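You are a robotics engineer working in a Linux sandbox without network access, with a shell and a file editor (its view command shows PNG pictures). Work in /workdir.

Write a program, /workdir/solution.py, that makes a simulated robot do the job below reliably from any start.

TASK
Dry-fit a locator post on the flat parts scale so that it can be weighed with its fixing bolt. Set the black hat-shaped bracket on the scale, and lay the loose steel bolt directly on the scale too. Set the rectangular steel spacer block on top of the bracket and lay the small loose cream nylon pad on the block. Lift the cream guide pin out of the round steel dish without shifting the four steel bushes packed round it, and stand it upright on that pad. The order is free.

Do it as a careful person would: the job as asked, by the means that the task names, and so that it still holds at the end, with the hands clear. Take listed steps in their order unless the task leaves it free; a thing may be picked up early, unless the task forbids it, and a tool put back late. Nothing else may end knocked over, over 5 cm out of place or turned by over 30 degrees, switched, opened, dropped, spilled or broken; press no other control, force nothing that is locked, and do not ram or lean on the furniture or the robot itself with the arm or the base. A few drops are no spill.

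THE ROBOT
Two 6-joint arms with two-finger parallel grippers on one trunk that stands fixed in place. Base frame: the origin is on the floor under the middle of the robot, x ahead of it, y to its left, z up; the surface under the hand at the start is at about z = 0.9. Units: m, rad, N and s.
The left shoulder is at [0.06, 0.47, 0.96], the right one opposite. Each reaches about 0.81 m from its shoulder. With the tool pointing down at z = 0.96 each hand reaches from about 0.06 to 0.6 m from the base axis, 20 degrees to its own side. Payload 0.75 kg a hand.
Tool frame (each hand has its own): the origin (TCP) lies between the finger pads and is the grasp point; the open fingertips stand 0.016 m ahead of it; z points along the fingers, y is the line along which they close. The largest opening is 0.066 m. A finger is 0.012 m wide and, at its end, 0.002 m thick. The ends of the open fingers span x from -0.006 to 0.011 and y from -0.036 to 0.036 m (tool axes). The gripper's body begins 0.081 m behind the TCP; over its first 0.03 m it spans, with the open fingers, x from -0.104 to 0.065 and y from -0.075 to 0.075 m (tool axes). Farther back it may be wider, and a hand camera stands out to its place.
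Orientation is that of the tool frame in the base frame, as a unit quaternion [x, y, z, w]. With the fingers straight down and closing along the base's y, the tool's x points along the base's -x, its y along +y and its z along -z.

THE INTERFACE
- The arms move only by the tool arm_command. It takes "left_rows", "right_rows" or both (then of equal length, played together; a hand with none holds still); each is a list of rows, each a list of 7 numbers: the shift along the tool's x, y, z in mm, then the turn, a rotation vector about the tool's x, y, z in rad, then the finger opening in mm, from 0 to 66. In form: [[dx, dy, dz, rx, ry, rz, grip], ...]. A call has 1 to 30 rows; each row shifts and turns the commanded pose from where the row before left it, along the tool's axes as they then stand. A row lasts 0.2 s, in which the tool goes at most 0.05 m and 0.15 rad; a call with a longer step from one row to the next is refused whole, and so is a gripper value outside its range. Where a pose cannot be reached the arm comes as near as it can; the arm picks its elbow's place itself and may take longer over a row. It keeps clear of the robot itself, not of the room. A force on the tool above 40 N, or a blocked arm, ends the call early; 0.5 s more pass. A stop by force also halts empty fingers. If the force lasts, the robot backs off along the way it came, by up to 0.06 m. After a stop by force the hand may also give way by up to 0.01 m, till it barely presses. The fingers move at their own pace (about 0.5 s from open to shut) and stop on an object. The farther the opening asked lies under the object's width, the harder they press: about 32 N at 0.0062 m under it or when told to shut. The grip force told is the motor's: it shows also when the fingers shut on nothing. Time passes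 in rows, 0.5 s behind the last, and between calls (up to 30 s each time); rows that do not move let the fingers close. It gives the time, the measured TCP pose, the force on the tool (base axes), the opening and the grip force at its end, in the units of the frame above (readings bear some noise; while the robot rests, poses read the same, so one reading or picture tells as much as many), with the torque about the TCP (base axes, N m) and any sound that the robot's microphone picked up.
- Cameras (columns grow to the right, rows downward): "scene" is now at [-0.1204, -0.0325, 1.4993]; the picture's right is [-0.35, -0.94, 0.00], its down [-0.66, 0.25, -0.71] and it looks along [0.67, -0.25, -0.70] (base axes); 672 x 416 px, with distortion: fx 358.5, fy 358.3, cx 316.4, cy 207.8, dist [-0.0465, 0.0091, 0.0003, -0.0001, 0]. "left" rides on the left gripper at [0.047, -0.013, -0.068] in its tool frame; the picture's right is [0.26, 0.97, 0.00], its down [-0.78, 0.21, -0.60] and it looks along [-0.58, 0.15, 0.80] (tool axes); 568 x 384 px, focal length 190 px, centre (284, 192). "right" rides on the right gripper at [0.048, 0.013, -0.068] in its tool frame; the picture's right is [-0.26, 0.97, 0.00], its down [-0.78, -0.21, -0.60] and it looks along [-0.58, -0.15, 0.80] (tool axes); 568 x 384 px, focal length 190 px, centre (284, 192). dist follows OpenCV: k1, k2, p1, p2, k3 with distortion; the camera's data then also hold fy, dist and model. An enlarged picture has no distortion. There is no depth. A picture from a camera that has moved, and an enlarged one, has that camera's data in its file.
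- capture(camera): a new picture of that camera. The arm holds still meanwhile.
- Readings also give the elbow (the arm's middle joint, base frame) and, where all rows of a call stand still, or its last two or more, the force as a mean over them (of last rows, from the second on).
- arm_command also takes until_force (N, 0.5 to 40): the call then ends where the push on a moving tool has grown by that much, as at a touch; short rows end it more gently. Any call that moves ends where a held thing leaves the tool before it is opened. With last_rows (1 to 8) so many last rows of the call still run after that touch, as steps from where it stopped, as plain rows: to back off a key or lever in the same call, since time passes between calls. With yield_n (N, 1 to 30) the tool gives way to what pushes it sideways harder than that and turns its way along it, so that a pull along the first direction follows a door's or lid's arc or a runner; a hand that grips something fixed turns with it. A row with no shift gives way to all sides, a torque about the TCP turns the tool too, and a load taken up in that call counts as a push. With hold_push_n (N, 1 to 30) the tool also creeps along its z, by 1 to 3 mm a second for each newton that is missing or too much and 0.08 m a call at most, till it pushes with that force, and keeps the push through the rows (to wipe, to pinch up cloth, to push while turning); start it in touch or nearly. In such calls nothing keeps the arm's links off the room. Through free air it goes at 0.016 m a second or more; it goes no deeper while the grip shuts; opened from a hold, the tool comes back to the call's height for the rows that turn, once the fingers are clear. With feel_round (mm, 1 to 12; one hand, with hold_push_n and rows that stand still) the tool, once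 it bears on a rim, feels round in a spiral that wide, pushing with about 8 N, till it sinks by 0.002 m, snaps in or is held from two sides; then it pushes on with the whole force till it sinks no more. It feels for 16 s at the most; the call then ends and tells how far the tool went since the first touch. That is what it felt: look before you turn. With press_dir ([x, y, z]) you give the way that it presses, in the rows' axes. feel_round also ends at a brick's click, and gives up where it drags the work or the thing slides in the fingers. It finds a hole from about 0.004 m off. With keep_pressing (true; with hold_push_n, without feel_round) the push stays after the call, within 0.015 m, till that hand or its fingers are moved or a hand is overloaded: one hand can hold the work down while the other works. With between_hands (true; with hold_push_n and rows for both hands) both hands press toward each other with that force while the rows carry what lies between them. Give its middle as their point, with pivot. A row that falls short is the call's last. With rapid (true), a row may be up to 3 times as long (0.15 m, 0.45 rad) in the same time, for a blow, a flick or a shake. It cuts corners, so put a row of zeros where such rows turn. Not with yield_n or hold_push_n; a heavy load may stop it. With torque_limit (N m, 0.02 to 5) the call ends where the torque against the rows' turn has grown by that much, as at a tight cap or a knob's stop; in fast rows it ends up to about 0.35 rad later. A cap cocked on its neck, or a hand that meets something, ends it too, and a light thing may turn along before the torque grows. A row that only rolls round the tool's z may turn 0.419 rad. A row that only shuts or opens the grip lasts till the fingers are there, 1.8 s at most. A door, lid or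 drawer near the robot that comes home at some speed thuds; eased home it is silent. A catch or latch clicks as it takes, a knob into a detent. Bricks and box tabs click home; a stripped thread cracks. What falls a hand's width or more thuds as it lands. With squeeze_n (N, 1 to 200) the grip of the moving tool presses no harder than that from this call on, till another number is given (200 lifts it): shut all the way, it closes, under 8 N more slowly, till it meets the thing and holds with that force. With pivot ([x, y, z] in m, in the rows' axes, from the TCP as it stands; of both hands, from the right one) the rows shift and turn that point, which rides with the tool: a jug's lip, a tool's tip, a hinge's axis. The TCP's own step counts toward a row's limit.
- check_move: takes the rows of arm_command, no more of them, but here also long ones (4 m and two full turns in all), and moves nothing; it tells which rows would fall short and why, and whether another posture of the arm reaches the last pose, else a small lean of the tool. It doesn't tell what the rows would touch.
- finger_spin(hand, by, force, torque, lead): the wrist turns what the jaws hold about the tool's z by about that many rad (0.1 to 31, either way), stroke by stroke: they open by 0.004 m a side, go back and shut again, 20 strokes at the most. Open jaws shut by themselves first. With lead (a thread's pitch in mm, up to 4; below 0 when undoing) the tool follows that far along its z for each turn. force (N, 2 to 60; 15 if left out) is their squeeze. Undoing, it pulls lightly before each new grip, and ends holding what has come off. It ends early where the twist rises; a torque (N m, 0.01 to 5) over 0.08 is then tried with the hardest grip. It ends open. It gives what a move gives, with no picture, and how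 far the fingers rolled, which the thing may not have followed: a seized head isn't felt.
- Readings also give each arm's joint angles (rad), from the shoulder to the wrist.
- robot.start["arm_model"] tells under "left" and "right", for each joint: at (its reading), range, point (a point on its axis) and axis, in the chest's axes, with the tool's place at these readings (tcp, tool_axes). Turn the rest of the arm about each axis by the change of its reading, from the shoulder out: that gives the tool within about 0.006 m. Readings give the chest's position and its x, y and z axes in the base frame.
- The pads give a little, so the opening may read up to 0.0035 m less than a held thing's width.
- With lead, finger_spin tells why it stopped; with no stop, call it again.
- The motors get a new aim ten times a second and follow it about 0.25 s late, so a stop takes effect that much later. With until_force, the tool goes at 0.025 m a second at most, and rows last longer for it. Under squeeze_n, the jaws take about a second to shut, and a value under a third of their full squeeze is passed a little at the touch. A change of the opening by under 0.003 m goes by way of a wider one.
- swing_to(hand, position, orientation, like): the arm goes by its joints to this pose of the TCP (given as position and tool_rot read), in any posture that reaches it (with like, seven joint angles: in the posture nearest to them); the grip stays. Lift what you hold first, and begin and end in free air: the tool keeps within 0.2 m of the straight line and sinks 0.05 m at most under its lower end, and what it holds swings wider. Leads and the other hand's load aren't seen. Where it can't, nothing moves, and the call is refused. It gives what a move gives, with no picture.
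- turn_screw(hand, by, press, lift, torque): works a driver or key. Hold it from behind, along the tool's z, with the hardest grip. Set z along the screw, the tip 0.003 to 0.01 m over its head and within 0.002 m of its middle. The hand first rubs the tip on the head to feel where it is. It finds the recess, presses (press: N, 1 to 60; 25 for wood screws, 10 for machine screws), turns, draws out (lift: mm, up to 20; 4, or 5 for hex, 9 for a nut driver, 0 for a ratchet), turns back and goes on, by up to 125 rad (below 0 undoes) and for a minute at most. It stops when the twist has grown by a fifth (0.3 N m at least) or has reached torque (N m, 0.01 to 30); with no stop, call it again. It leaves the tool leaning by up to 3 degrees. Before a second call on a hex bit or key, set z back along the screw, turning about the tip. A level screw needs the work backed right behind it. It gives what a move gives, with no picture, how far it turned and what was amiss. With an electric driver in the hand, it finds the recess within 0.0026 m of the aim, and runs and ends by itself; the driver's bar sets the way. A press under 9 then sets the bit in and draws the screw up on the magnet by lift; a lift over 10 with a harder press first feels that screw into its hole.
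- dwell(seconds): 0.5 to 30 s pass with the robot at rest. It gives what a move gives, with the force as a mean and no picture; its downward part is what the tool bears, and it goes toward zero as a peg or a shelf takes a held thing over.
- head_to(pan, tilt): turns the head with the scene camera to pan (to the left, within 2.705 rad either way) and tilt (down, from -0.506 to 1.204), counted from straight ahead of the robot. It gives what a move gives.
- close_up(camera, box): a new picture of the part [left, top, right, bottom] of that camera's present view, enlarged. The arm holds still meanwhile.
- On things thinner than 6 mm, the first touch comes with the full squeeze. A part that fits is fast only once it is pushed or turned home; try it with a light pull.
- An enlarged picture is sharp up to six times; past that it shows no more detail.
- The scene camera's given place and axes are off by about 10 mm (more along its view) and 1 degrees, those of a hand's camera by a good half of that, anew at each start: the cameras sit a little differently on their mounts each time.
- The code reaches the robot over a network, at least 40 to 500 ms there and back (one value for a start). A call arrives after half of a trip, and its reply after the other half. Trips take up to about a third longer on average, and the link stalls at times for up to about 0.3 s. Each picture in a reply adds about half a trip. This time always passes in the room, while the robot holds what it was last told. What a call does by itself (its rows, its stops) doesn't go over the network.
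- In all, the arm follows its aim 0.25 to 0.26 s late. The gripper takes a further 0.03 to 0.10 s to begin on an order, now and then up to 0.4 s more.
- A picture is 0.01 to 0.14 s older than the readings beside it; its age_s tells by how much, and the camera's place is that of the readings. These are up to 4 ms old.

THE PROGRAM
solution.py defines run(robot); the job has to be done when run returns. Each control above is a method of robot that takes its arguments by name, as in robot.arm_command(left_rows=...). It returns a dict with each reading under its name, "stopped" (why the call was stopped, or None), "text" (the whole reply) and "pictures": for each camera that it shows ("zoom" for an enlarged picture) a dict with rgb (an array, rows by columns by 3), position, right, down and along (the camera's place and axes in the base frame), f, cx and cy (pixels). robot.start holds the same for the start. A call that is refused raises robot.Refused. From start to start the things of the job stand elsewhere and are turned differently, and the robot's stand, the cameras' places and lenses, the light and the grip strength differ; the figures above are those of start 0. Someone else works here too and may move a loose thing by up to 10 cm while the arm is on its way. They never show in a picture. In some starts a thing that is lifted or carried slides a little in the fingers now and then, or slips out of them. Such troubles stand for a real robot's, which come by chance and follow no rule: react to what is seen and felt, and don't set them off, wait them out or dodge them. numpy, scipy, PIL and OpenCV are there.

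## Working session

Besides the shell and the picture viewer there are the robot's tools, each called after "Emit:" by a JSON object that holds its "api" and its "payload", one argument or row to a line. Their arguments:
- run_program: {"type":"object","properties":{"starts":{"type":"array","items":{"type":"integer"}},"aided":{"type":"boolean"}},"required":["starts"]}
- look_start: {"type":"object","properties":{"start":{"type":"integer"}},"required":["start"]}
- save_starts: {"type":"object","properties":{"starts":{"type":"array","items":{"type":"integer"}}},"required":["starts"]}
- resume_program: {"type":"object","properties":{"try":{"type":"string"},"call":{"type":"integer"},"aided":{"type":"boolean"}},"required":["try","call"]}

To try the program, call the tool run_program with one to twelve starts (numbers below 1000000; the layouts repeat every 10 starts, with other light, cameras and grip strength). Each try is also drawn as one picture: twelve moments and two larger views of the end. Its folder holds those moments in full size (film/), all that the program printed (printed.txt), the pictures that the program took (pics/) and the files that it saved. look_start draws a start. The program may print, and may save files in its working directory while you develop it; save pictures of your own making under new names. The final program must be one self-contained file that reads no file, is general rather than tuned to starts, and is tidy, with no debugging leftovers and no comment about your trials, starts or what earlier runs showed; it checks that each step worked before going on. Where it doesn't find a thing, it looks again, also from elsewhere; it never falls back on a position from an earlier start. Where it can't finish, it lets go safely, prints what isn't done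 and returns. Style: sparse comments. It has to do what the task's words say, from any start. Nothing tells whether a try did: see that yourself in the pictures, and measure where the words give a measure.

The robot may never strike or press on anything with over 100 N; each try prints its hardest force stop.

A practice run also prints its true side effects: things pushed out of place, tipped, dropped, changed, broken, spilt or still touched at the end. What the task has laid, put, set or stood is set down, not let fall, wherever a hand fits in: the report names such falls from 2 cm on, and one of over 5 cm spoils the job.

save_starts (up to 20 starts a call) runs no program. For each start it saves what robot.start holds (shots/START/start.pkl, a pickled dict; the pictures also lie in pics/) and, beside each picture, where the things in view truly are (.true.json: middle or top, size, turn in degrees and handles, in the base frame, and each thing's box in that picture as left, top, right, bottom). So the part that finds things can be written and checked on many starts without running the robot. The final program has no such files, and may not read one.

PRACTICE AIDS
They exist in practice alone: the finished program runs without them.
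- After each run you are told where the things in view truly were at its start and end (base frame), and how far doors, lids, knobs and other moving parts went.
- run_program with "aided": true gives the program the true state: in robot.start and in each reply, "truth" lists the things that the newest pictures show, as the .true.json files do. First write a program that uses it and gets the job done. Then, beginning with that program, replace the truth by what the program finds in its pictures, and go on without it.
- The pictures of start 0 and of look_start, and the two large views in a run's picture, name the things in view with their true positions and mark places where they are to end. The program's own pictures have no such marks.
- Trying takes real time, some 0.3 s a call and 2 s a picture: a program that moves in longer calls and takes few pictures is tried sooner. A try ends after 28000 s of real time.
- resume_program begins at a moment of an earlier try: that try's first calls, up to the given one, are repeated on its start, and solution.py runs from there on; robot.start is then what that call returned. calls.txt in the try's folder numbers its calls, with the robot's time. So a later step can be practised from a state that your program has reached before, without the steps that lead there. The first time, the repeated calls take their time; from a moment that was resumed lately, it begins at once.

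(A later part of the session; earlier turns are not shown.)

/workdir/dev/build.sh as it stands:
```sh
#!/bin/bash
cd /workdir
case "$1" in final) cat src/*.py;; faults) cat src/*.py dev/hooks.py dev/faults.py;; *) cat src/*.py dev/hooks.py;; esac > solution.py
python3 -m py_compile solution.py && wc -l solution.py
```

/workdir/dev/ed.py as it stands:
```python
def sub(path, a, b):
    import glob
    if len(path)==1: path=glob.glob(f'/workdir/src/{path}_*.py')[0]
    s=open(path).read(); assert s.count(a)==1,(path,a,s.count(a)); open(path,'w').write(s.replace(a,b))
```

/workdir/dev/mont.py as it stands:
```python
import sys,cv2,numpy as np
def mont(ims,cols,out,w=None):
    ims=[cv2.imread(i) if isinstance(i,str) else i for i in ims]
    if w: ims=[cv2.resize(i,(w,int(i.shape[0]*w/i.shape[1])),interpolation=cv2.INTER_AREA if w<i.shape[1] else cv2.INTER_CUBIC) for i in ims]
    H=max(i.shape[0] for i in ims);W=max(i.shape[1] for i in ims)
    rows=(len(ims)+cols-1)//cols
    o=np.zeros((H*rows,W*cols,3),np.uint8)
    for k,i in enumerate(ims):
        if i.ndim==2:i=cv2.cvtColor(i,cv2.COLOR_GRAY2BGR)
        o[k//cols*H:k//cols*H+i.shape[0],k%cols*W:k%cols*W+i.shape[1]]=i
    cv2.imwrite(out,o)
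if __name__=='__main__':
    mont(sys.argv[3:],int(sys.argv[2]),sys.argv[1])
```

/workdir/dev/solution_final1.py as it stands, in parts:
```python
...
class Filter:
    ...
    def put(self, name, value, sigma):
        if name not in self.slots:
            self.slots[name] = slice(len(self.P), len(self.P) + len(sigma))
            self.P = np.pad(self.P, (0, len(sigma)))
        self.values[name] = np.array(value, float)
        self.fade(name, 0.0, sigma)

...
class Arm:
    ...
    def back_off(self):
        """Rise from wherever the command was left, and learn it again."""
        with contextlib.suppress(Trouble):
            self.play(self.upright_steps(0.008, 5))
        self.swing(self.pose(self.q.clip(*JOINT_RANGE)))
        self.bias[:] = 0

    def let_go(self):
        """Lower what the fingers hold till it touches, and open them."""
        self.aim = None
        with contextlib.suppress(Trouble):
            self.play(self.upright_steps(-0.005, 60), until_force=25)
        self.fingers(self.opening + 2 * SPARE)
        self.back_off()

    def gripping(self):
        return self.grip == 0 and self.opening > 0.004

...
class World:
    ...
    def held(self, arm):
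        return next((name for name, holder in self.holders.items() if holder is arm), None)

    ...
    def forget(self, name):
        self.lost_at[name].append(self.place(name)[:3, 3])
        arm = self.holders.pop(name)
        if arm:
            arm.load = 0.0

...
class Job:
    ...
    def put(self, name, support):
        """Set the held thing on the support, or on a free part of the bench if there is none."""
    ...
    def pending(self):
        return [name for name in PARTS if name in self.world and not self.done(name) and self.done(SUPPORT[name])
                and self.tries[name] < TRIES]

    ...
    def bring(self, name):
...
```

```bash
cd /workdir && cat > /tmp/e1.py <<'EOF'
import sys
sys.path.insert(0,'dev')
from ed import sub
sub('h','''                if arm.gripping():
                    return self.put(name, None)
            except Trouble as trouble:
                print(trouble)
                if arm.gripping():
                    arm.let_go()
            world.forget(name)
''','''                if arm.gripping():
                    self.put(name, None)
            except Trouble as trouble:
                print(trouble)
                if arm.gripping():
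                    arm.let_go()
                elif arm.aim is None:
                    arm.back_off()
            if world.held(arm):
                world.forget(name)
''')
sub('h','''                    self.bring(self.pending()[0])
            except Trouble as trouble:
''','''                    self.bring(self.pending()[0])
            except (Trouble, self.world.robot.Refused) as trouble:
''')
EOF
python3 /tmp/e1.py && dev/build.sh final && cp solution.py dev/solution_final1.py && awk 'length>120{print FNR": "length}' solution.py; grep -nE "^\s*#|  # " solution.py | grep -v -- "-----" ; grep -nE "open\(|pickle|truth|import " solution.py
```

```text
1705 solution.py
319:# Finger sections: z, reach to -x and to +x, inner and outer y.
324:# The rail, the camera, the mount opposite it and the wrist, in the tool's axes.
529:            # Neighbouring points err alike, so a whole outline counts as a few dozen at the most.
790:        # Taking up a joint's slack moves nothing, so it need not be slow.
798:        # Joints left under strain would creep on.
822:# Six joint offsets, a twist of the tool and the height of the bench.
825:# Shares of an outline that agree with a picture.
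1033:# The ways a thing can rest, the usual one first, each with the turn after which it looks the same.
1124:        # A standing pin looks like the bench's fixed posts, so it is not sought far and wide.
1138:            # Some things look much the same end for end.
1142:                # A thing that is free to tilt fits stray edges more easily.
1258:        # At the end of its reach the hand may have to take a slab askew, or near its edge.
1330:                    # Leave room for the bolt, and stay within reach of the arm that will bring the pin.
1419:# Paces in metres a row.
1423:# Hand poses that overlook a point: turn, pitch, distance short of it and height.
6:import collections
7:import contextlib
8:import itertools
10:import cv2
11:import numpy as np
12:from scipy.ndimage import minimum_filter1d
13:from scipy.spatial import ConvexHull, KDTree
14:from scipy.spatial.transform import Rotation
```

Emit:
{"api": "run_program", "payload": {
  "starts": [52,53,54,55,56,57,58,59,60,61,62,63]
}}

```text
start 52: the program ran to its end; ended at 346 s after 130 calls; force stops 0; side effects: none; picture: runs/017_start52/film.png
truly, at the start (base frame, m): black hat bracket middle [0.453, -0.41, 0.911], turned -179.0 degrees; parts scale pan top [0.384, -0.05, 0.918], turned 90.0 degrees; bolt middle [0.312, -0.256, 0.909], turned -89.0 degrees; low steel spacer block middle [0.396, -0.21, 0.908], turned -120.0 degrees; spare nylon rest pad middle [0.534, -0.285, 0.907], turned 110.0 degrees; nylon guide pin middle [0.412, 0.15, 0.969], turned 90.0 degrees; steel spacer bush middle [0.412, 0.188, 0.929], turned 90.0 degrees; steel spacer bush middle [0.412, 0.112, 0.929], turned 90.0 degrees; steel spacer bush middle [0.374, 0.15, 0.929], turned 90.0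 degrees; steel spacer bush middle [0.45, 0.15, 0.929], turned 90.0 degrees; measuring jug middle [0.44, -0.58, 0.972], turned 120.0 degrees; steel parts dish middle [0.412, 0.15, 0.921], turned 90.0 degrees; parts scale middle [0.402, -0.05, 0.909], turned 90.0 degrees
truly, at the end (base frame, m): black hat bracket middle [0.384, -0.058, 0.929], turned 180.0 degrees; parts scale pan top [0.384, -0.05, 0.918], turned 90.0 degrees; bolt middle [0.367, 0.0, 0.927], turned 179.0 degrees; low steel spacer block middle [0.385, -0.056, 0.948], turned 179.0 degrees; spare nylon rest pad middle [0.387, -0.054, 0.963], turned 88.0 degrees; nylon guide pin middle [0.384, -0.056, 1.025], turned 88.0 degrees; steel spacer bush middle [0.412, 0.188, 0.929], turned 90.0 degrees; steel spacer bush middle [0.412, 0.112, 0.929], turned 90.0 degrees; steel spacer bush middle [0.374, 0.15, 0.929], turned 90.0 degrees; steel spacer bush middle [0.45, 0.15, 0.929], turned 90.0 degrees; measuring jug middle [0.44, -0.58, 0.972], turned 120.0 degrees; lid middle [0.46, -0.85, 1.16], turned 110.0 degrees; steel parts dish middle [0.412, 0.15, 0.921], turned 90.0 degrees
truly, parts that move: parts scale tare button slides from 0 (shut) to 2 (open) mm: -0 at the start, -0 to -0 on the way, -0 at the end

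start 53: the program ran to its end; ended at 329 s after 133 calls; force stops 0; side effects: none; picture: runs/017_start53/film.png
truly, at the start (base frame, m): black hat bracket middle [0.551, -0.357, 0.911], turned -1.0 degrees; parts scale pan top [0.492, -0.115, 0.918], turned 90.0 degrees; bolt middle [0.346, -0.339, 0.909], turned -104.0 degrees; low steel spacer block middle [0.49, -0.253, 0.908], turned 166.0 degrees; spare nylon rest pad middle [0.611, -0.266, 0.907], turned 167.0 degrees; nylon guide pin middle [0.52, 0.085, 0.969], turned 90.0 degrees; steel spacer bush middle [0.52, 0.123, 0.929], turned 90.0 degrees; steel spacer bush middle [0.52, 0.047, 0.929], turned 90.0 degrees; steel spacer bush middle [0.482, 0.085, 0.929], turned 90.0 degrees; measuring jug middle [0.44, -0.53, 0.972], turned 120.0 degrees; parts scale middle [0.51, -0.115, 0.909], turned 90.0 degrees; parts scale tare button middle [0.596, -0.06, 0.919], slid to -0.0 (shut 0.0, open 0.002); steel parts dish middle [0.52, 0.085, 0.921], turned 90.0 degrees
truly, at the end (base frame, m): black hat bracket middle [0.462, -0.104, 0.929], turned 89.0 degrees; parts scale pan top [0.492, -0.115, 0.918], turned 90.0 degrees; bolt middle [0.53, -0.145, 0.927], turned -91.0 degrees; low steel spacer block middle [0.463, -0.104, 0.948], turned 90.0 degrees; spare nylon rest pad middle [0.462, -0.103, 0.963], turned 179.0 degrees; nylon guide pin middle [0.463, -0.103, 1.025], turned -1.0 degrees; steel spacer bush middle [0.52, 0.123, 0.929], turned 90.0 degrees; steel spacer bush middle [0.52, 0.047, 0.929], turned 90.0 degrees; steel spacer bush middle [0.482, 0.085, 0.929], turned 90.0 degrees; steel spacer bush middle [0.558, 0.085, 0.929], turned 90.0 degrees; measuring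 jug middle [0.44, -0.53, 0.972], turned 120.0 degrees; lid middle [0.46, -0.8, 1.16], turned 110.0 degrees; deionised water jug middle [0.46, -0.8, 1.034], turned 110.0 degrees
truly, parts that move: parts scale tare button slides from 0 (shut) to 2 (open) mm: -0 at the start, -0 to -0 on the way, -0 at the end

start 54: the program ran to its end; ended at 391 s after 159 calls; force stops 0; side effects: none; picture: runs/017_start54/film.png
truly, at the start (base frame, m): black hat bracket middle [0.545, -0.284, 0.911], turned -129.0 degrees; parts scale pan top [0.421, -0.05, 0.918], turned 90.0 degrees; bolt middle [0.315, -0.381, 0.909], turned 112.0 degrees; low steel spacer block middle [0.396, -0.254, 0.908], turned -86.0 degrees; spare nylon rest pad middle [0.546, -0.185, 0.907], turned -179.0 degrees; nylon guide pin middle [0.449, 0.15, 0.969], turned 90.0 degrees; steel spacer bush middle [0.449, 0.188, 0.929], turned 90.0 degrees; steel spacer bush middle [0.449, 0.112, 0.929], turned 90.0 degrees; steel spacer bush middle [0.411, 0.15, 0.929], turned 90.0 degrees; steel spacer bush middle [0.487, 0.15, 0.929], turned 90.0 degrees; measuring jug middle [0.44, -0.58, 0.972], turned 120.0 degrees; parts scale middle [0.439, -0.05, 0.909], turned 90.0 degrees; steel parts dish middle [0.449, 0.15, 0.921], turned 90.0 degrees; parts scale tare button middle [0.525, 0.005, 0.919], slid to -0.0 (shut 0.0, open 0.002)
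truly, at the end (base frame, m): black hat bracket middle [0.422, -0.037, 0.929], turned -180.0 degrees; parts scale pan top [0.421, -0.05, 0.918], turned 90.0 degrees; bolt middle [0.412, -0.101, 0.924], turned -3.0 degrees; low steel spacer block middle [0.423, -0.034, 0.948], turned 0.0 degrees; spare nylon rest pad middle [0.423, -0.033, 0.963], turned 89.0 degrees; nylon guide pin middle [0.424, -0.036, 1.025], turned 100.0 degrees; steel spacer bush middle [0.449, 0.188, 0.929], turned 90.0 degrees; steel spacer bush middle [0.449, 0.112, 0.929], turned 90.0 degrees; steel spacer bush middle [0.411, 0.15, 0.929], turned 90.0 degrees; steel spacer bush middle [0.487, 0.15, 0.929], turned 90.0 degrees; measuring jug middle [0.44, -0.58, 0.972], turned 120.0 degrees; lid middle [0.46, -0.85, 1.16], turned 110.0 degrees; steel parts dish middle [0.449, 0.15, 0.921], turned 90.0 degrees
truly, parts that move: parts scale tare button slides from 0 (shut) to 2 (open) mm: -0 at the start, -0 to -0 on the way, -0 at the end
the right arm stopped: stopped in row 16 (right hand): the held thing left the tool; the commanded pose is now the measured one

start 55: the program ran to its end; ended at 316 s after 140 calls; force stops 0; side effects: none; picture: runs/017_start55/film.png
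truly, at the start (base frame, m): black hat bracket middle [0.556, -0.382, 0.911], turned 134.0 degrees; parts scale pan top [0.492, -0.099, 0.918], turned 90.0 degrees; bolt middle [0.386, -0.403, 0.909], turned 66.0 degrees; low steel spacer block middle [0.479, -0.289, 0.908], turned 83.0 degrees; spare nylon rest pad middle [0.565, -0.279, 0.907], turned 130.0 degrees; nylon guide pin middle [0.52, 0.101, 0.969], turned 90.0 degrees; steel spacer bush middle [0.52, 0.139, 0.929], turned 90.0 degrees; steel spacer bush middle [0.52, 0.063, 0.929], turned 90.0 degrees; steel spacer bush middle [0.482, 0.101, 0.929], turned 90.0 degrees; measuring jug middle [0.44, -0.58, 0.972], turned 120.0 degrees; parts scale middle [0.51, -0.099, 0.909], turned 90.0 degrees; steel parts dish middle [0.52, 0.101, 0.921], turned 90.0 degrees; deionised water jug middle [0.46, -0.85, 1.034], turned 110.0 degrees
truly, at the end (base frame, m): black hat bracket middle [0.485, -0.066, 0.929], turned 180.0 degrees; parts scale pan top [0.492, -0.099, 0.918], turned 90.0 degrees; bolt middle [0.472, -0.148, 0.927], turned -1.0 degrees; low steel spacer block middle [0.485, -0.063, 0.948], turned 178.0 degrees; spare nylon rest pad middle [0.485, -0.063, 0.963], turned 178.0 degrees; nylon guide pin middle [0.483, -0.063, 1.025], turned 119.0 degrees; steel spacer bush middle [0.52, 0.139, 0.929], turned 90.0 degrees; steel spacer bush middle [0.52, 0.063, 0.929], turned 90.0 degrees; steel spacer bush middle [0.482, 0.101, 0.929], turned 90.0 degrees; steel spacer bush middle [0.558, 0.101, 0.929], turned 90.0 degrees; measuring jug middle [0.44, -0.58, 0.972], turned 120.0 degrees; lid middle [0.46, -0.85, 1.16], turned 110.0 degrees
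truly, parts that move: parts scale tare button slides from 0 (shut) to 2 (open) mm: -0 at the start, -0 to -0 on the way, -0 at the end

start 56: the program ran to its end; ended at 341 s after 136 calls; force stops 0; side effects: none; picture: runs/017_start56/film.png
truly, at the start (base frame, m): black hat bracket middle [0.485, -0.346, 0.911], turned 31.0 degrees; parts scale pan top [0.492, -0.091, 0.918], turned 90.0 degrees; bolt middle [0.396, -0.374, 0.909], turned -103.0 degrees; low steel spacer block middle [0.346, -0.19, 0.908], turned -131.0 degrees; spare nylon rest pad middle [0.71, -0.234, 0.907], turned -178.0 degrees; nylon guide pin middle [0.52, 0.109, 0.969], turned 90.0 degrees; steel spacer bush middle [0.52, 0.147, 0.929], turned 90.0 degrees; steel spacer bush middle [0.52, 0.071, 0.929], turned 90.0 degrees; steel spacer bush middle [0.482, 0.109, 0.929], turned 90.0 degrees; steel spacer bush middle [0.558, 0.109, 0.929], turned 90.0 degrees; measuring jug middle [0.44, -0.58, 0.972], turned 120.0 degrees; parts scale middle [0.51, -0.091, 0.909], turned 90.0 degrees
truly, at the end (base frame, m): black hat bracket middle [0.462, -0.08, 0.929], turned 90.0 degrees; parts scale pan top [0.492, -0.091, 0.918], turned 90.0 degrees; bolt middle [0.533, -0.107, 0.927], turned 88.0 degrees; low steel spacer block middle [0.463, -0.08, 0.948], turned -180.0 degrees; spare nylon rest pad middle [0.464, -0.08, 0.963], turned 179.0 degrees; nylon guide pin middle [0.465, -0.081, 1.025], turned 105.0 degrees; steel spacer bush middle [0.52, 0.147, 0.929], turned 90.0 degrees; steel spacer bush middle [0.52, 0.071, 0.929], turned 90.0 degrees; steel spacer bush middle [0.482, 0.109, 0.929], turned 90.0 degrees; steel spacer bush middle [0.558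, 0.109, 0.929], turned 90.0 degrees; measuring jug middle [0.44, -0.58, 0.972], turned 120.0 degrees; lid middle [0.46, -0.85, 1.16], turned 110.0 degrees
truly, parts that move: parts scale tare button slides from 0 (shut) to 2 (open) mm: -0 at the start, -0 to -0 on the way, -0 at the end

start 57: the program ran to its end; ended at 505 s after 197 calls; force stops 0; side effects: none; picture: runs/017_start57/film.png
truly, at the start (base frame, m): black hat bracket middle [0.469, -0.323, 0.911], turned 96.0 degrees; parts scale pan top [0.423, -0.05, 0.918], turned 90.0 degrees; bolt middle [0.372, -0.365, 0.909], turned -147.0 degrees; low steel spacer block middle [0.534, -0.209, 0.908], turned 10.0 degrees; spare nylon rest pad middle [0.617, -0.204, 0.907], turned 133.0 degrees; nylon guide pin middle [0.451, 0.15, 0.969], turned 90.0 degrees; steel spacer bush middle [0.451, 0.188, 0.929], turned 90.0 degrees; steel spacer bush middle [0.451, 0.112, 0.929], turned 90.0 degrees; steel spacer bush middle [0.413, 0.15, 0.929], turned 90.0 degrees; steel spacer bush middle [0.489, 0.15, 0.929], turned 90.0 degrees; parts scale middle [0.441, -0.05, 0.909], turned 90.0 degrees; steel parts dish middle [0.451, 0.15, 0.921], turned 90.0 degrees; parts scale tare button middle [0.527, 0.005, 0.919], slid to -0.0 (shut 0.0, open 0.002); measuring jug middle [0.44, -0.58, 0.972], turned 120.0 degrees
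truly, at the end (base frame, m): black hat bracket middle [0.421, -0.07, 0.929], turned 0.0 degrees; parts scale pan top [0.423, -0.05, 0.918], turned 90.0 degrees; bolt middle [0.393, -0.002, 0.927], turned -2.0 degrees; low steel spacer block middle [0.423, -0.069, 0.948], turned 1.0 degrees; spare nylon rest pad middle [0.423, -0.069, 0.963], turned 90.0 degrees; nylon guide pin middle [0.423, -0.067, 1.025], turned 104.0 degrees; steel spacer bush middle [0.451, 0.188, 0.929], turned 90.0 degrees; steel spacer bush middle [0.451, 0.112, 0.929], turned 90.0 degrees; steel spacer bush middle [0.413, 0.15, 0.929], turned 90.0 degrees; steel spacer bush middle [0.489, 0.15, 0.929], turned 90.0 degrees; measuring jug middle [0.44, -0.58, 0.972], turned 120.0 degrees; lid middle [0.46, -0.85, 1.16], turned 110.0 degrees
truly, parts that move: parts scale tare button slides from 0 (shut) to 2 (open) mm: -0 at the start, -0 to -0 on the way, -0 at the end
the bracket is not where it was

start 58: the program ran to its end; ended at 326 s after 137 calls; force stops 0; side effects: none; picture: runs/017_start58/film.png
truly, at the start (base frame, m): black hat bracket middle [0.5, -0.203, 0.911], turned 107.0 degrees; parts scale pan top [0.455, -0.05, 0.918], turned 90.0 degrees; bolt middle [0.317, -0.327, 0.909], turned 26.0 degrees; low steel spacer block middle [0.45, -0.344, 0.908], turned -16.0 degrees; spare nylon rest pad middle [0.631, -0.252, 0.907], turned -20.0 degrees; nylon guide pin middle [0.483, 0.15, 0.969], turned 90.0 degrees; steel spacer bush middle [0.483, 0.188, 0.929], turned 90.0 degrees; steel spacer bush middle [0.483, 0.112, 0.929], turned 90.0 degrees; steel spacer bush middle [0.445, 0.15, 0.929], turned 90.0 degrees; measuring jug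 middle [0.44, -0.58, 0.972], turned 120.0 degrees; parts scale middle [0.473, -0.05, 0.909], turned 90.0 degrees; steel parts dish middle [0.483, 0.15, 0.921], turned 90.0 degrees
truly, at the end (base frame, m): black hat bracket middle [0.437, -0.048, 0.929], turned 90.0 degrees; parts scale pan top [0.455, -0.05, 0.918], turned 90.0 degrees; bolt middle [0.506, -0.08, 0.927], turned 89.0 degrees; low steel spacer block middle [0.44, -0.043, 0.948], turned 90.0 degrees; spare nylon rest pad middle [0.441, -0.043, 0.963], turned 90.0 degrees; nylon guide pin middle [0.441, -0.042, 1.025], turned 16.0 degrees; steel spacer bush middle [0.483, 0.188, 0.929], turned 90.0 degrees; steel spacer bush middle [0.483, 0.112, 0.929], turned 90.0 degrees; steel spacer bush middle [0.445, 0.15, 0.929], turned 90.0 degrees; steel spacer bush middle [0.521, 0.15, 0.929], turned 90.0 degrees; measuring jug middle [0.44, -0.58, 0.972], turned 120.0 degrees; lid middle [0.46, -0.85, 1.16], turned 110.0 degrees
truly, parts that move: parts scale tare button slides from 0 (shut) to 2 (open) mm: -0 at the start, -0 to -0 on the way, -0 at the end

start 59: the program ran to its end; ended at 310 s after 133 calls; force stops 0; side effects: none; picture: runs/017_start59/film.png
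truly, at the start (base frame, m): black hat bracket middle [0.534, -0.399, 0.911], turned 88.0 degrees; parts scale pan top [0.437, -0.05, 0.918], turned 90.0 degrees; bolt middle [0.306, -0.385, 0.909], turned -138.0 degrees; low steel spacer block middle [0.338, -0.261, 0.908], turned -89.0 degrees; spare nylon rest pad middle [0.547, -0.24, 0.907], turned -169.0 degrees; nylon guide pin middle [0.465, 0.15, 0.969], turned 90.0 degrees; steel spacer bush middle [0.465, 0.188, 0.929], turned 90.0 degrees; steel spacer bush middle [0.465, 0.112, 0.929], turned 90.0 degrees; steel spacer bush middle [0.427, 0.15, 0.929], turned 90.0 degrees; steel spacer bush middle [0.503, 0.15, 0.929], turned 90.0 degrees; parts scale middle [0.455, -0.05, 0.909], turned 90.0 degrees; measuring jug middle [0.44, -0.58, 0.972], turned 120.0 degrees; steel parts dish middle [0.465, 0.15, 0.921], turned 90.0 degrees; parts scale tare button middle [0.541, 0.005, 0.919], slid to -0.0 (shut 0.0, open 0.002)
truly, at the end (base frame, m): black hat bracket middle [0.438, -0.059, 0.929], turned 180.0 degrees; parts scale pan top [0.437, -0.05, 0.918], turned 90.0 degrees; bolt middle [0.409, -0.002, 0.927], turned -1.0 degrees; low steel spacer block middle [0.439, -0.057, 0.948], turned -1.0 degrees; spare nylon rest pad middle [0.439, -0.057, 0.963], turned 178.0 degrees; nylon guide pin middle [0.44, -0.057, 1.025], turned 44.0 degrees; steel spacer bush middle [0.465, 0.188, 0.929], turned 90.0 degrees; steel spacer bush middle [0.465, 0.112, 0.929], turned 90.0 degrees; steel spacer bush middle [0.427, 0.15, 0.929], turned 90.0 degrees; steel spacer bush middle [0.503, 0.15, 0.929], turned 90.0 degrees; measuring jug middle [0.44, -0.58, 0.972], turned 120.0 degrees; lid middle [0.46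, -0.85, 1.16], turned 110.0 degrees
truly, parts that move: parts scale tare button slides from 0 (shut) to 2 (open) mm: -0 at the start, -0 to -0 on the way, -0 at the end

start 60: the program ran to its end; ended at 387 s after 167 calls; force stops 1, the hardest at 40 N; side effects: none; picture: runs/017_start60/film.png
truly, at the start (base frame, m): black hat bracket middle [0.371, -0.284, 0.911], turned 108.0 degrees; parts scale pan top [0.44, -0.05, 0.918], turned 90.0 degrees; bolt middle [0.34, -0.407, 0.909], turned 107.0 degrees; low steel spacer block middle [0.484, -0.18, 0.908], turned 117.0 degrees; spare nylon rest pad middle [0.584, -0.251, 0.907], turned -162.0 degrees; nylon guide pin middle [0.468, 0.15, 0.969], turned 90.0 degrees; steel spacer bush middle [0.468, 0.188, 0.929], turned 90.0 degrees; steel spacer bush middle [0.468, 0.112, 0.929], turned 90.0 degrees; steel spacer bush middle [0.43, 0.15, 0.929], turned 90.0 degrees; steel spacer bush middle [0.506, 0.15, 0.929], turned 90.0 degrees; measuring jug middle [0.44, -0.58, 0.972], turned 120.0 degrees; parts scale middle [0.458, -0.05, 0.909], turned 90.0 degrees; steel parts dish middle [0.468, 0.15, 0.921], turned 90.0 degrees
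truly, at the end (base frame, m): black hat bracket middle [0.439, -0.058, 0.929], turned 0.0 degrees; parts scale pan top [0.44, -0.05, 0.918], turned 90.0 degrees; bolt middle [0.411, -0.002, 0.927], turned 179.0 degrees; low steel spacer block middle [0.442, -0.058, 0.948], turned 0.0 degrees; spare nylon rest pad middle [0.441, -0.058, 0.963], turned 179.0 degrees; nylon guide pin middle [0.442, -0.057, 1.025], turned 44.0 degrees; steel spacer bush middle [0.468, 0.188, 0.929], turned 90.0 degrees; steel spacer bush middle [0.468, 0.112, 0.929], turned 90.0 degrees; steel spacer bush middle [0.43, 0.15, 0.929], turned 90.0 degrees; steel spacer bush middle [0.506, 0.15, 0.929], turned 90.0 degrees; measuring jug middle [0.44, -0.58, 0.972], turned 120.0 degrees; lid middle [0.46, -0.85, 1.16], turned 110.0 degrees
truly, parts that move: parts scale tare button slides from 0 (shut) to 2 (open) mm: -0 at the start, -0 to -0 on the way, -0 at the end
the right arm stopped: out of reach
the right arm stopped: stopped in row 14 (right hand): the force on the tool passed its limit at 40 N (the readings are from after the stop); the commanded pose is now the measured one

start 61: the program ran to its end; ended at 356 s after 140 calls; force stops 0; side effects: none; picture: runs/017_start61/film.png
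truly, at the start (base frame, m): black hat bracket middle [0.47, -0.282, 0.911], turned -33.0 degrees; parts scale pan top [0.487, 0.0, 0.918], turned 90.0 degrees; bolt middle [0.383, -0.127, 0.909], turned 150.0 degrees; low steel spacer block middle [0.366, -0.19, 0.908], turned -129.0 degrees; spare nylon rest pad middle [0.704, -0.167, 0.907], turned 166.0 degrees; nylon guide pin middle [0.515, 0.2, 0.969], turned 90.0 degrees; steel spacer bush middle [0.515, 0.238, 0.929], turned 90.0 degrees; steel spacer bush middle [0.515, 0.162, 0.929], turned 90.0 degrees; steel spacer bush middle [0.477, 0.2, 0.929], turned 90.0 degrees; steel spacer bush middle [0.553, 0.2, 0.929], turned 90.0 degrees; parts scale middle [0.505, 0.0, 0.909], turned 90.0 degrees; steel parts dish middle [0.515, 0.2, 0.921], turned 90.0 degrees; parts scale tare button middle [0.591, 0.055, 0.919], slid to -0.0 (shut 0.0, open 0.002); measuring jug middle [0.49, -0.53, 0.972], turned 120.0 degrees
truly, at the end (base frame, m): black hat bracket middle [0.477, -0.01, 0.929], turned 0.0 degrees; parts scale pan top [0.487, 0.0, 0.918], turned 90.0 degrees; bolt middle [0.454, 0.05, 0.927], turned -180.0 degrees; low steel spacer block middle [0.478, -0.006, 0.948], turned 0.0 degrees; spare nylon rest pad middle [0.478, -0.001, 0.963], turned -92.0 degrees; nylon guide pin middle [0.476, -0.005, 1.025], turned 102.0 degrees; steel spacer bush middle [0.515, 0.238, 0.929], turned 90.0 degrees; steel spacer bush middle [0.515, 0.162, 0.929], turned 90.0 degrees; steel spacer bush middle [0.477, 0.2, 0.929], turned 90.0 degrees; steel spacer bush middle [0.553, 0.2, 0.929], turned 90.0 degrees; measuring jug middle [0.49, -0.53, 0.972], turned 120.0 degrees; lid middle [0.51, -0.8, 1.16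], turned 110.0 degrees
truly, parts that move: parts scale tare button slides from 0 (shut) to 2 (open) mm: -0 at the start, -0 to -0 on the way, -0 at the end
the pad has shifted

start 62: the program ran to its end; ended at 370 s after 133 calls; force stops 0; side effects: none; picture: runs/017_start62/film.png
truly, at the start (base frame, m): black hat bracket middle [0.453, -0.41, 0.911], turned -179.0 degrees; parts scale pan top [0.384, -0.05, 0.918], turned 90.0 degrees; bolt middle [0.312, -0.256, 0.909], turned -89.0 degrees; low steel spacer block middle [0.396, -0.21, 0.908], turned -120.0 degrees; spare nylon rest pad middle [0.534, -0.285, 0.907], turned 110.0 degrees; nylon guide pin middle [0.412, 0.15, 0.969], turned 90.0 degrees; steel spacer bush middle [0.412, 0.188, 0.929], turned 90.0 degrees; steel spacer bush middle [0.412, 0.112, 0.929], turned 90.0 degrees; steel spacer bush middle [0.374, 0.15, 0.929], turned 90.0 degrees; steel spacer bush middle [0.45, 0.15, 0.929], turned 90.0 degrees; measuring jug middle [0.44, -0.58, 0.972], turned 120.0 degrees; parts scale middle [0.402, -0.05, 0.909], turned 90.0 degrees; steel parts dish middle [0.412, 0.15, 0.921], turned 90.0 degrees
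truly, at the end (base frame, m): black hat bracket middle [0.385, -0.06, 0.929], turned 180.0 degrees; parts scale pan top [0.384, -0.05, 0.918], turned 90.0 degrees; bolt middle [0.365, 0.0, 0.927], turned 179.0 degrees; low steel spacer block middle [0.389, -0.059, 0.948], turned 179.0 degrees; spare nylon rest pad middle [0.39, -0.059, 0.963], turned 89.0 degrees; nylon guide pin middle [0.388, -0.06, 1.025], turned 118.0 degrees; steel spacer bush middle [0.412, 0.188, 0.929], turned 90.0 degrees; steel spacer bush middle [0.412, 0.112, 0.929], turned 90.0 degrees; steel spacer bush middle [0.374, 0.15, 0.929], turned 90.0 degrees; steel spacer bush middle [0.45, 0.15, 0.929], turned 90.0 degrees; measuring jug middle [0.44, -0.58, 0.972], turned 120.0 degrees; lid middle [0.46, -0.85, 1.16], turned 110.0 degrees; steel parts dish middle [0.412, 0.15, 0.921], turned 90.0 degrees
truly, parts that move: parts scale tare button slides from 0 (shut) to 2 (open) mm: -0 at the start, -0 to -0 on the way, -0 at the end

start 63: the program ran to its end; ended at 305 s after 136 calls; force stops 0; side effects: none; picture: runs/017_start63/film.png
truly, at the start (base frame, m): black hat bracket middle [0.551, -0.357, 0.911], turned -1.0 degrees; parts scale pan top [0.492, -0.115, 0.918], turned 90.0 degrees; bolt middle [0.346, -0.339, 0.909], turned -104.0 degrees; low steel spacer block middle [0.49, -0.253, 0.908], turned 166.0 degrees; spare nylon rest pad middle [0.611, -0.266, 0.907], turned 167.0 degrees; nylon guide pin middle [0.52, 0.085, 0.969], turned 90.0 degrees; steel spacer bush middle [0.52, 0.123, 0.929], turned 90.0 degrees; steel spacer bush middle [0.52, 0.047, 0.929], turned 90.0 degrees; steel spacer bush middle [0.482, 0.085, 0.929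], turned 90.0 degrees; measuring jug middle [0.44, -0.53, 0.972], turned 120.0 degrees; parts scale middle [0.51, -0.115, 0.909], turned 90.0 degrees
truly, at the end (base frame, m): black hat bracket middle [0.455, -0.094, 0.929], turned 90.0 degrees; bolt middle [0.523, -0.143, 0.927], turned -91.0 degrees; low steel spacer block middle [0.456, -0.092, 0.948], turned 90.0 degrees; spare nylon rest pad middle [0.454, -0.09, 0.963], turned 180.0 degrees; nylon guide pin middle [0.455, -0.092, 1.025], turned 105.0 degrees; steel spacer bush middle [0.52, 0.123, 0.929], turned 90.0 degrees; steel spacer bush middle [0.52, 0.047, 0.929], turned 90.0 degrees; steel spacer bush middle [0.482, 0.085, 0.929], turned 90.0 degrees; steel spacer bush middle [0.558, 0.085, 0.929], turned 90.0 degrees; measuring jug middle [0.44, -0.53, 0.972], turned 120.0 degrees; lid middle [0.46, -0.8, 1.16], turned 110.0 degrees; deionised water jug middle [0.46, -0.8, 1.034], turned 110.0 degrees
truly, parts that move: parts scale tare button slides from 0 (shut) to 2 (open) mm: -0 at the start, -0 to -0 on the way, -0 at the end
```

```bash
cd /workdir; ls runs/017_start60 runs/017_start60/film; cat runs/017_start60/calls.txt | awk '{printf "%s:%s:%s ", $1,$2,substr($4,1,3)}' | fold -w 200; echo; ls runs/017_start60/pics | grep png | tr '\n' ' ' | fold -w 200; ls runs/017_start54/pics | grep png | tail -6
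```

```text
runs/017_start60:
calls.txt
film
film.png
pics
printed.txt
solution.py

runs/017_start60/film:
00_0s.png
01_19s.png
02_42s.png
03_75s.png
04_100s.png
05_125s.png
06_151s.png
07_184s.png
08_223s.png
09_282s.png
10_337s.png
11_387s.png
1:1.7:swi 2:3.1:swi 3:4.3:hea 4:4.5:cap 5:4.7:clo 6:4.9:clo 7:5.1:clo 8:7.4:clo 9:7.7:clo 10:8.0:clo 11:11.8:clo 12:16.6:clo 13:19.0:clo 14:20.7:clo 15:22.7:clo 16:25.3:clo 17:25.9:clo 18:35.0:arm 19:
35.1:cap 20:41.7:arm 21:41.8:cap 22:50.1:arm 23:51.1:arm 24:51.3:cap 25:56.4:arm 26:56.5:cap 27:59.9:arm 28:60.0:cap 29:62.2:arm 30:66.1:arm 31:66.2:cap 32:75.4:arm 33:77.5:arm 34:77.6:cap 35:81.7:arm
 36:81.8:cap 37:85.2:arm 38:85.3:cap 39:87.8:arm 40:91.0:arm 41:91.2:cap 42:100.2:arm 43:101.4:arm 44:101.5:cap 45:105.7:arm 46:105.8:cap 47:110.1:arm 48:110.2:cap 49:112.9:arm 50:116.8:arm 51:116.9:c
ap 52:125.5:arm 53:127.5:arm 54:127.5:cap 55:132.3:arm 56:132.4:cap 57:136.2:arm 58:136.3:cap 59:139.3:arm 60:142.5:arm 61:142.6:cap 62:151.3:arm 63:153.5:arm 64:154.9:arm 65:155.0:cap 66:160.1:arm 67
:160.2:cap 68:165.0:arm 69:165.1:cap 70:167.8:arm 71:171.9:arm 72:172.0:cap 73:180.5:arm 74:184.1:arm 75:184.2:cap 76:187.3:arm 77:187.4:cap 78:189.9:arm 79:191.8:arm 80:194.0:arm 81:195.8:arm 82:195.
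9:cap 83:197.8:arm 84:201.1:arm 85:201.2:cap 86:210.5:arm 87:212.1:arm 88:213.6:arm 89:215.3:arm 90:216.1:swi 91:223.1:arm 92:225.1:arm 93:225.2:clo 94:225.5:clo 95:225.8:clo 96:226.2:clo 97:226.6:clo
 98:235.5:arm 99:237.7:arm 100:238.7:arm 101:238.8:cap 102:242.8:arm 103:244.5:arm 104:245.3:swi 105:252.3:arm 106:254.3:arm 107:254.4:clo 108:254.8:clo 109:255.1:clo 110:255.5:clo 111:255.9:clo 112:2
65.0:arm 113:267.0:arm 114:268.0:arm 115:268.1:cap 116:271.8:arm 117:271.9:cap 118:274.7:arm 119:276.8:arm 120:279.8:arm 121:279.9:cap 122:282.2:arm 123:286.3:arm 124:286.4:cap 125:293.7:arm 126:293.8
:cap 127:297.7:arm 128:297.8:cap 129:301.9:arm 130:302.0:cap 131:306.3:arm 132:309.5:arm 133:309.7:cap 134:318.0:arm 135:318.8:arm 136:323.9:arm 137:324.0:cap 138:330.6:arm 139:330.6:cap 140:336.8:arm
 141:338.0:arm 142:338.1:cap 143:342.6:arm 144:342.7:cap 145:345.9:arm 146:346.0:cap 147:348.9:arm 148:349.9:arm 149:354.1:arm 150:354.2:cap 151:360.9:arm 152:361.1:cap 153:364.3:arm 154:364.4:cap 155
:366.4:arm 156:368.5:arm 157:370.3:arm 158:372.1:arm 159:372.2:cap 160:374.3:arm 161:377.7:arm 162:377.8:cap 163:385.1:arm 164:385.9:arm 165:386.0:clo 166:386.5:clo 167:387.0:clo 
000_left.png 000_right.png 000_scene.png 004_scene.png 005_zoom.png 006_zoom.png 007_zoom.png 008_zoom.png 009_zoom.png 010_zoom.png 011_zoom.png 013_zoom.png 014_zoom.png 016_zoom.png 017_zoom.png 01
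8_zoom.png 020_zoom.png 023_right.png 026_right.png 030_right.png 033_right.png 035_right.png 039_right.png 043_right.png 046_right.png 048_right.png 052_right.png 056_right.png 059_right.png 061_righ
t.png 065_right.png 069_right.png 072_right.png 074_right.png 078_right.png 083_right.png 086_right.png 088_right.png 092_right.png 096_right.png 098_right.png 104_right.png 107_right.png 117_zoom.png
 118_zoom.png 119_zoom.png 120_zoom.png 121_zoom.png 126_right.png 133_zoom.png 134_zoom.png 135_zoom.png 136_zoom.png 137_zoom.png 142_right.png 144_right.png 148_right.png 152_right.png 154_right.pn
g 157_right.png 159_right.png 162_right.png 167_left.png 169_left.png 173_left.png 175_left.png 177_left.png 181_left.png 184_left.png 186_left.png 191_left.png 194_left.png 198_zoom.png 199_zoom.png 
200_zoom.png 179_left.png
183_left.png
186_left.png
189_zoom.png
190_zoom.png
191_zoom.png
```

View /workdir/runs/017_start60/film.png

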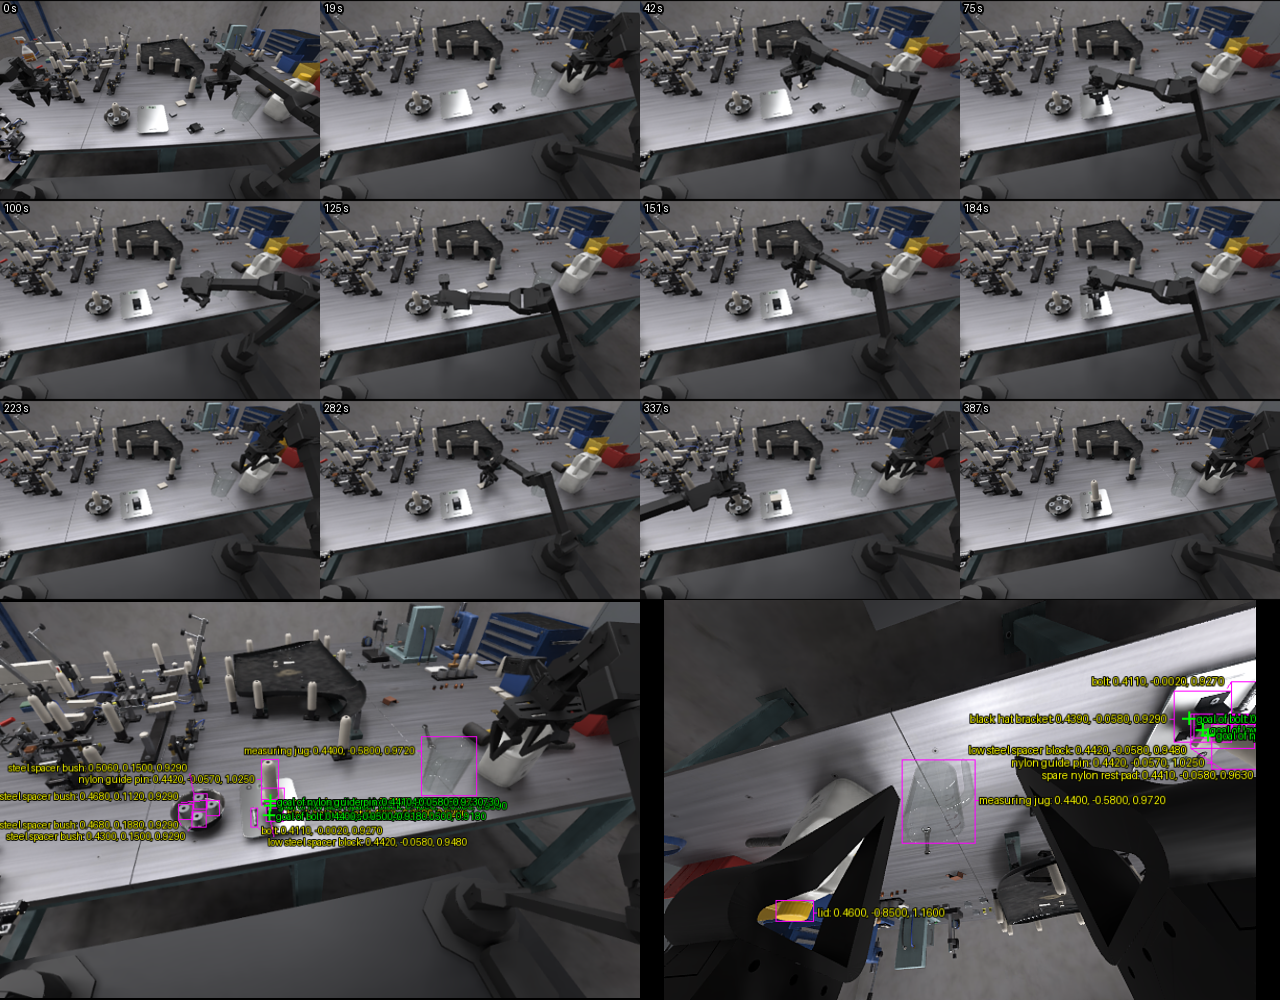

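```bash
cd /workdir && python3 dev/mont.py view/c.png 2 runs/017_start60/pics/126_right.png runs/017_start60/pics/144_right.png runs/017_start54/pics/190_zoom.png runs/017_start60/pics/199_zoom.png; sed -n 1,3p runs/017_start60/calls.txt; cat runs/017_start60/pics/126_right.json | cut -c1-500
```

```text
1 1.7 s swing_to
2 3.1 s swing_to
3 4.3 s head_to
{"position": [0.5961, -0.3525, 1.0251], "right": [-0.9926, -0.0968, 0.074], "down": [0.0652, 0.0914, 0.9936], "along": [-0.1029, 0.9911, -0.0844], "f": 190.2, "cx": 284.0, "cy": 192.0, "age_s": 0.028}
```

View /workdir/view/c.png

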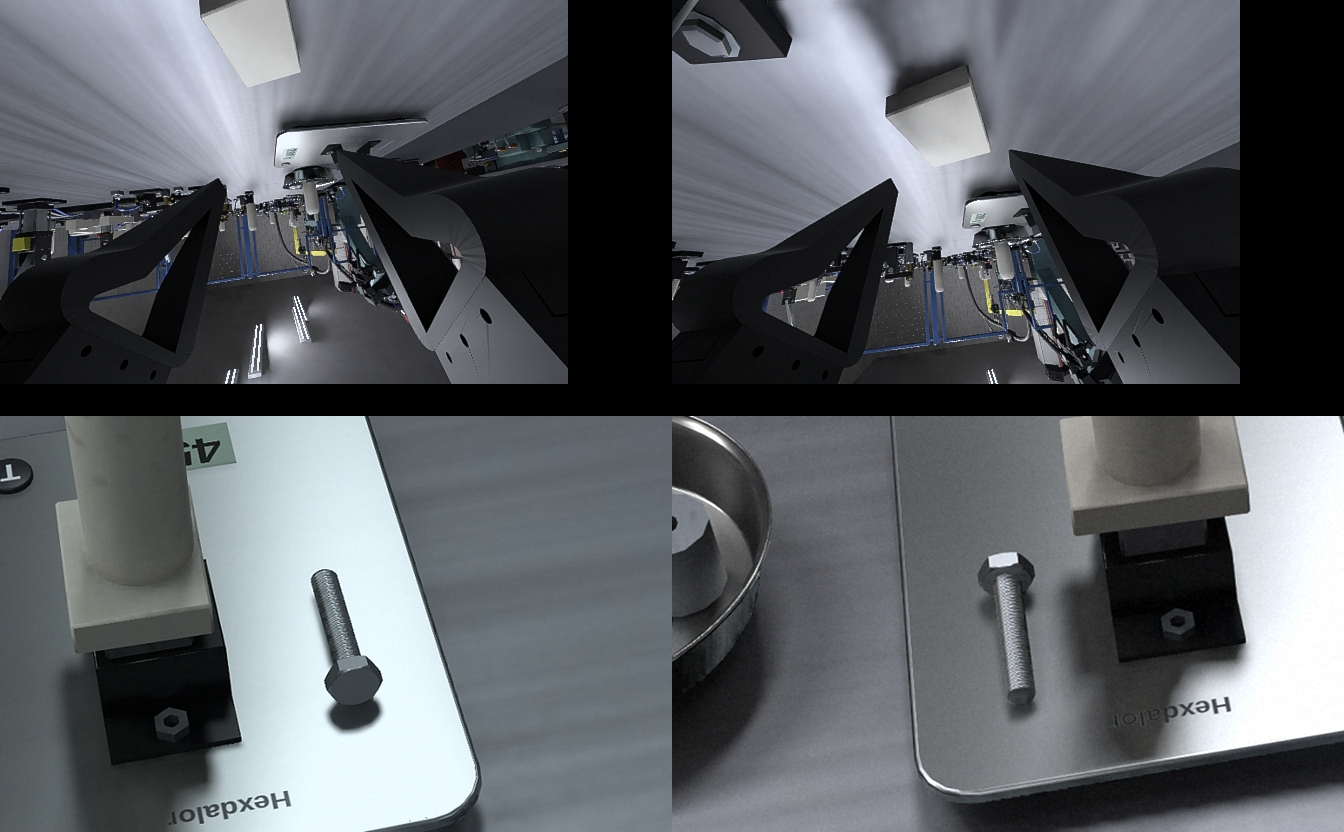

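```bash
cd /workdir && dev/build.sh
```

```text
1799 solution.py
```

Emit:
{"api": "run_program", "payload": {
  "starts": [60],
  "aided": true
}}

```text
start 60: the program ran to its end; ended at 384 s after 169 calls; force stops 2, the hardest at 40 N; side effects: none; picture: runs/018_start60/film.png
truly, at the start (base frame, m): black hat bracket middle [0.371, -0.284, 0.911], turned 108.0 degrees; parts scale pan top [0.44, -0.05, 0.918], turned 90.0 degrees; bolt middle [0.34, -0.407, 0.909], turned 107.0 degrees; low steel spacer block middle [0.484, -0.18, 0.908], turned 117.0 degrees; spare nylon rest pad middle [0.584, -0.251, 0.907], turned -162.0 degrees; nylon guide pin middle [0.468, 0.15, 0.969], turned 90.0 degrees; steel spacer bush middle [0.468, 0.188, 0.929], turned 90.0 degrees; steel spacer bush middle [0.468, 0.112, 0.929], turned 90.0 degrees; steel spacer bush middle [0.43, 0.15, 0.929], turned 90.0 degrees; steel spacer bush middle [0.506, 0.15, 0.929], turned 90.0 degrees; measuring jug middle [0.44, -0.58, 0.972], turned 120.0 degrees; parts scale middle [0.458, -0.05, 0.909], turned 90.0 degrees; steel parts dish middle [0.468, 0.15, 0.921], turned 90.0 degrees
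truly, at the end (base frame, m): black hat bracket middle [0.441, -0.059, 0.929], turned 0.0 degrees; parts scale pan top [0.44, -0.05, 0.918], turned 90.0 degrees; bolt middle [0.411, 0.0, 0.927], turned 179.0 degrees; low steel spacer block middle [0.443, -0.057, 0.948], turned 0.0 degrees; spare nylon rest pad middle [0.444, -0.056, 0.963], turned 179.0 degrees; nylon guide pin middle [0.445, -0.057, 1.025], turned 29.0 degrees; steel spacer bush middle [0.468, 0.188, 0.929], turned 90.0 degrees; steel spacer bush middle [0.468, 0.112, 0.929], turned 90.0 degrees; steel spacer bush middle [0.43, 0.15, 0.929], turned 90.0 degrees; steel spacer bush middle [0.506, 0.15, 0.929], turned 90.0 degrees; measuring jug middle [0.44, -0.58, 0.972], turned 120.0 degrees; lid middle [0.46, -0.85, 1.16], turned 110.0 degrees
truly, parts that move: parts scale tare button slides from 0 (shut) to 2 (open) mm: -0 at the start, -0 to -0 on the way, -0 at the end
the right arm stopped: stopped in row 13 (right hand): the force on the tool passed its limit at 40 N (the readings are from after the stop); the commanded pose is now the measured one
the right arm stopped: stopped in row 8 (right hand): the force on the tool passed its limit at 40 N (the readings are from after the stop); the commanded pose is now the measured one
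the pad has shifted
calls 170 real 652 {'swing_to': 7, 'capture': 57, 'close_up': 54, 'arm_command': 440} ['[89] TROUBLE the right arm stopped: stopped in row 13 (right hand): the force on the tool passed its limit at 40 N (the readings are from after the stop); the commanded pose is now the measured one', '[103] TROUBLE the right arm stopped: stopped in row 8 (right hand): the force on the tool passed its limit at 40 N (the readings are from after the stop); the commanded pose is now the measured one', '[118] TROUBLE the pad has shifted']
```

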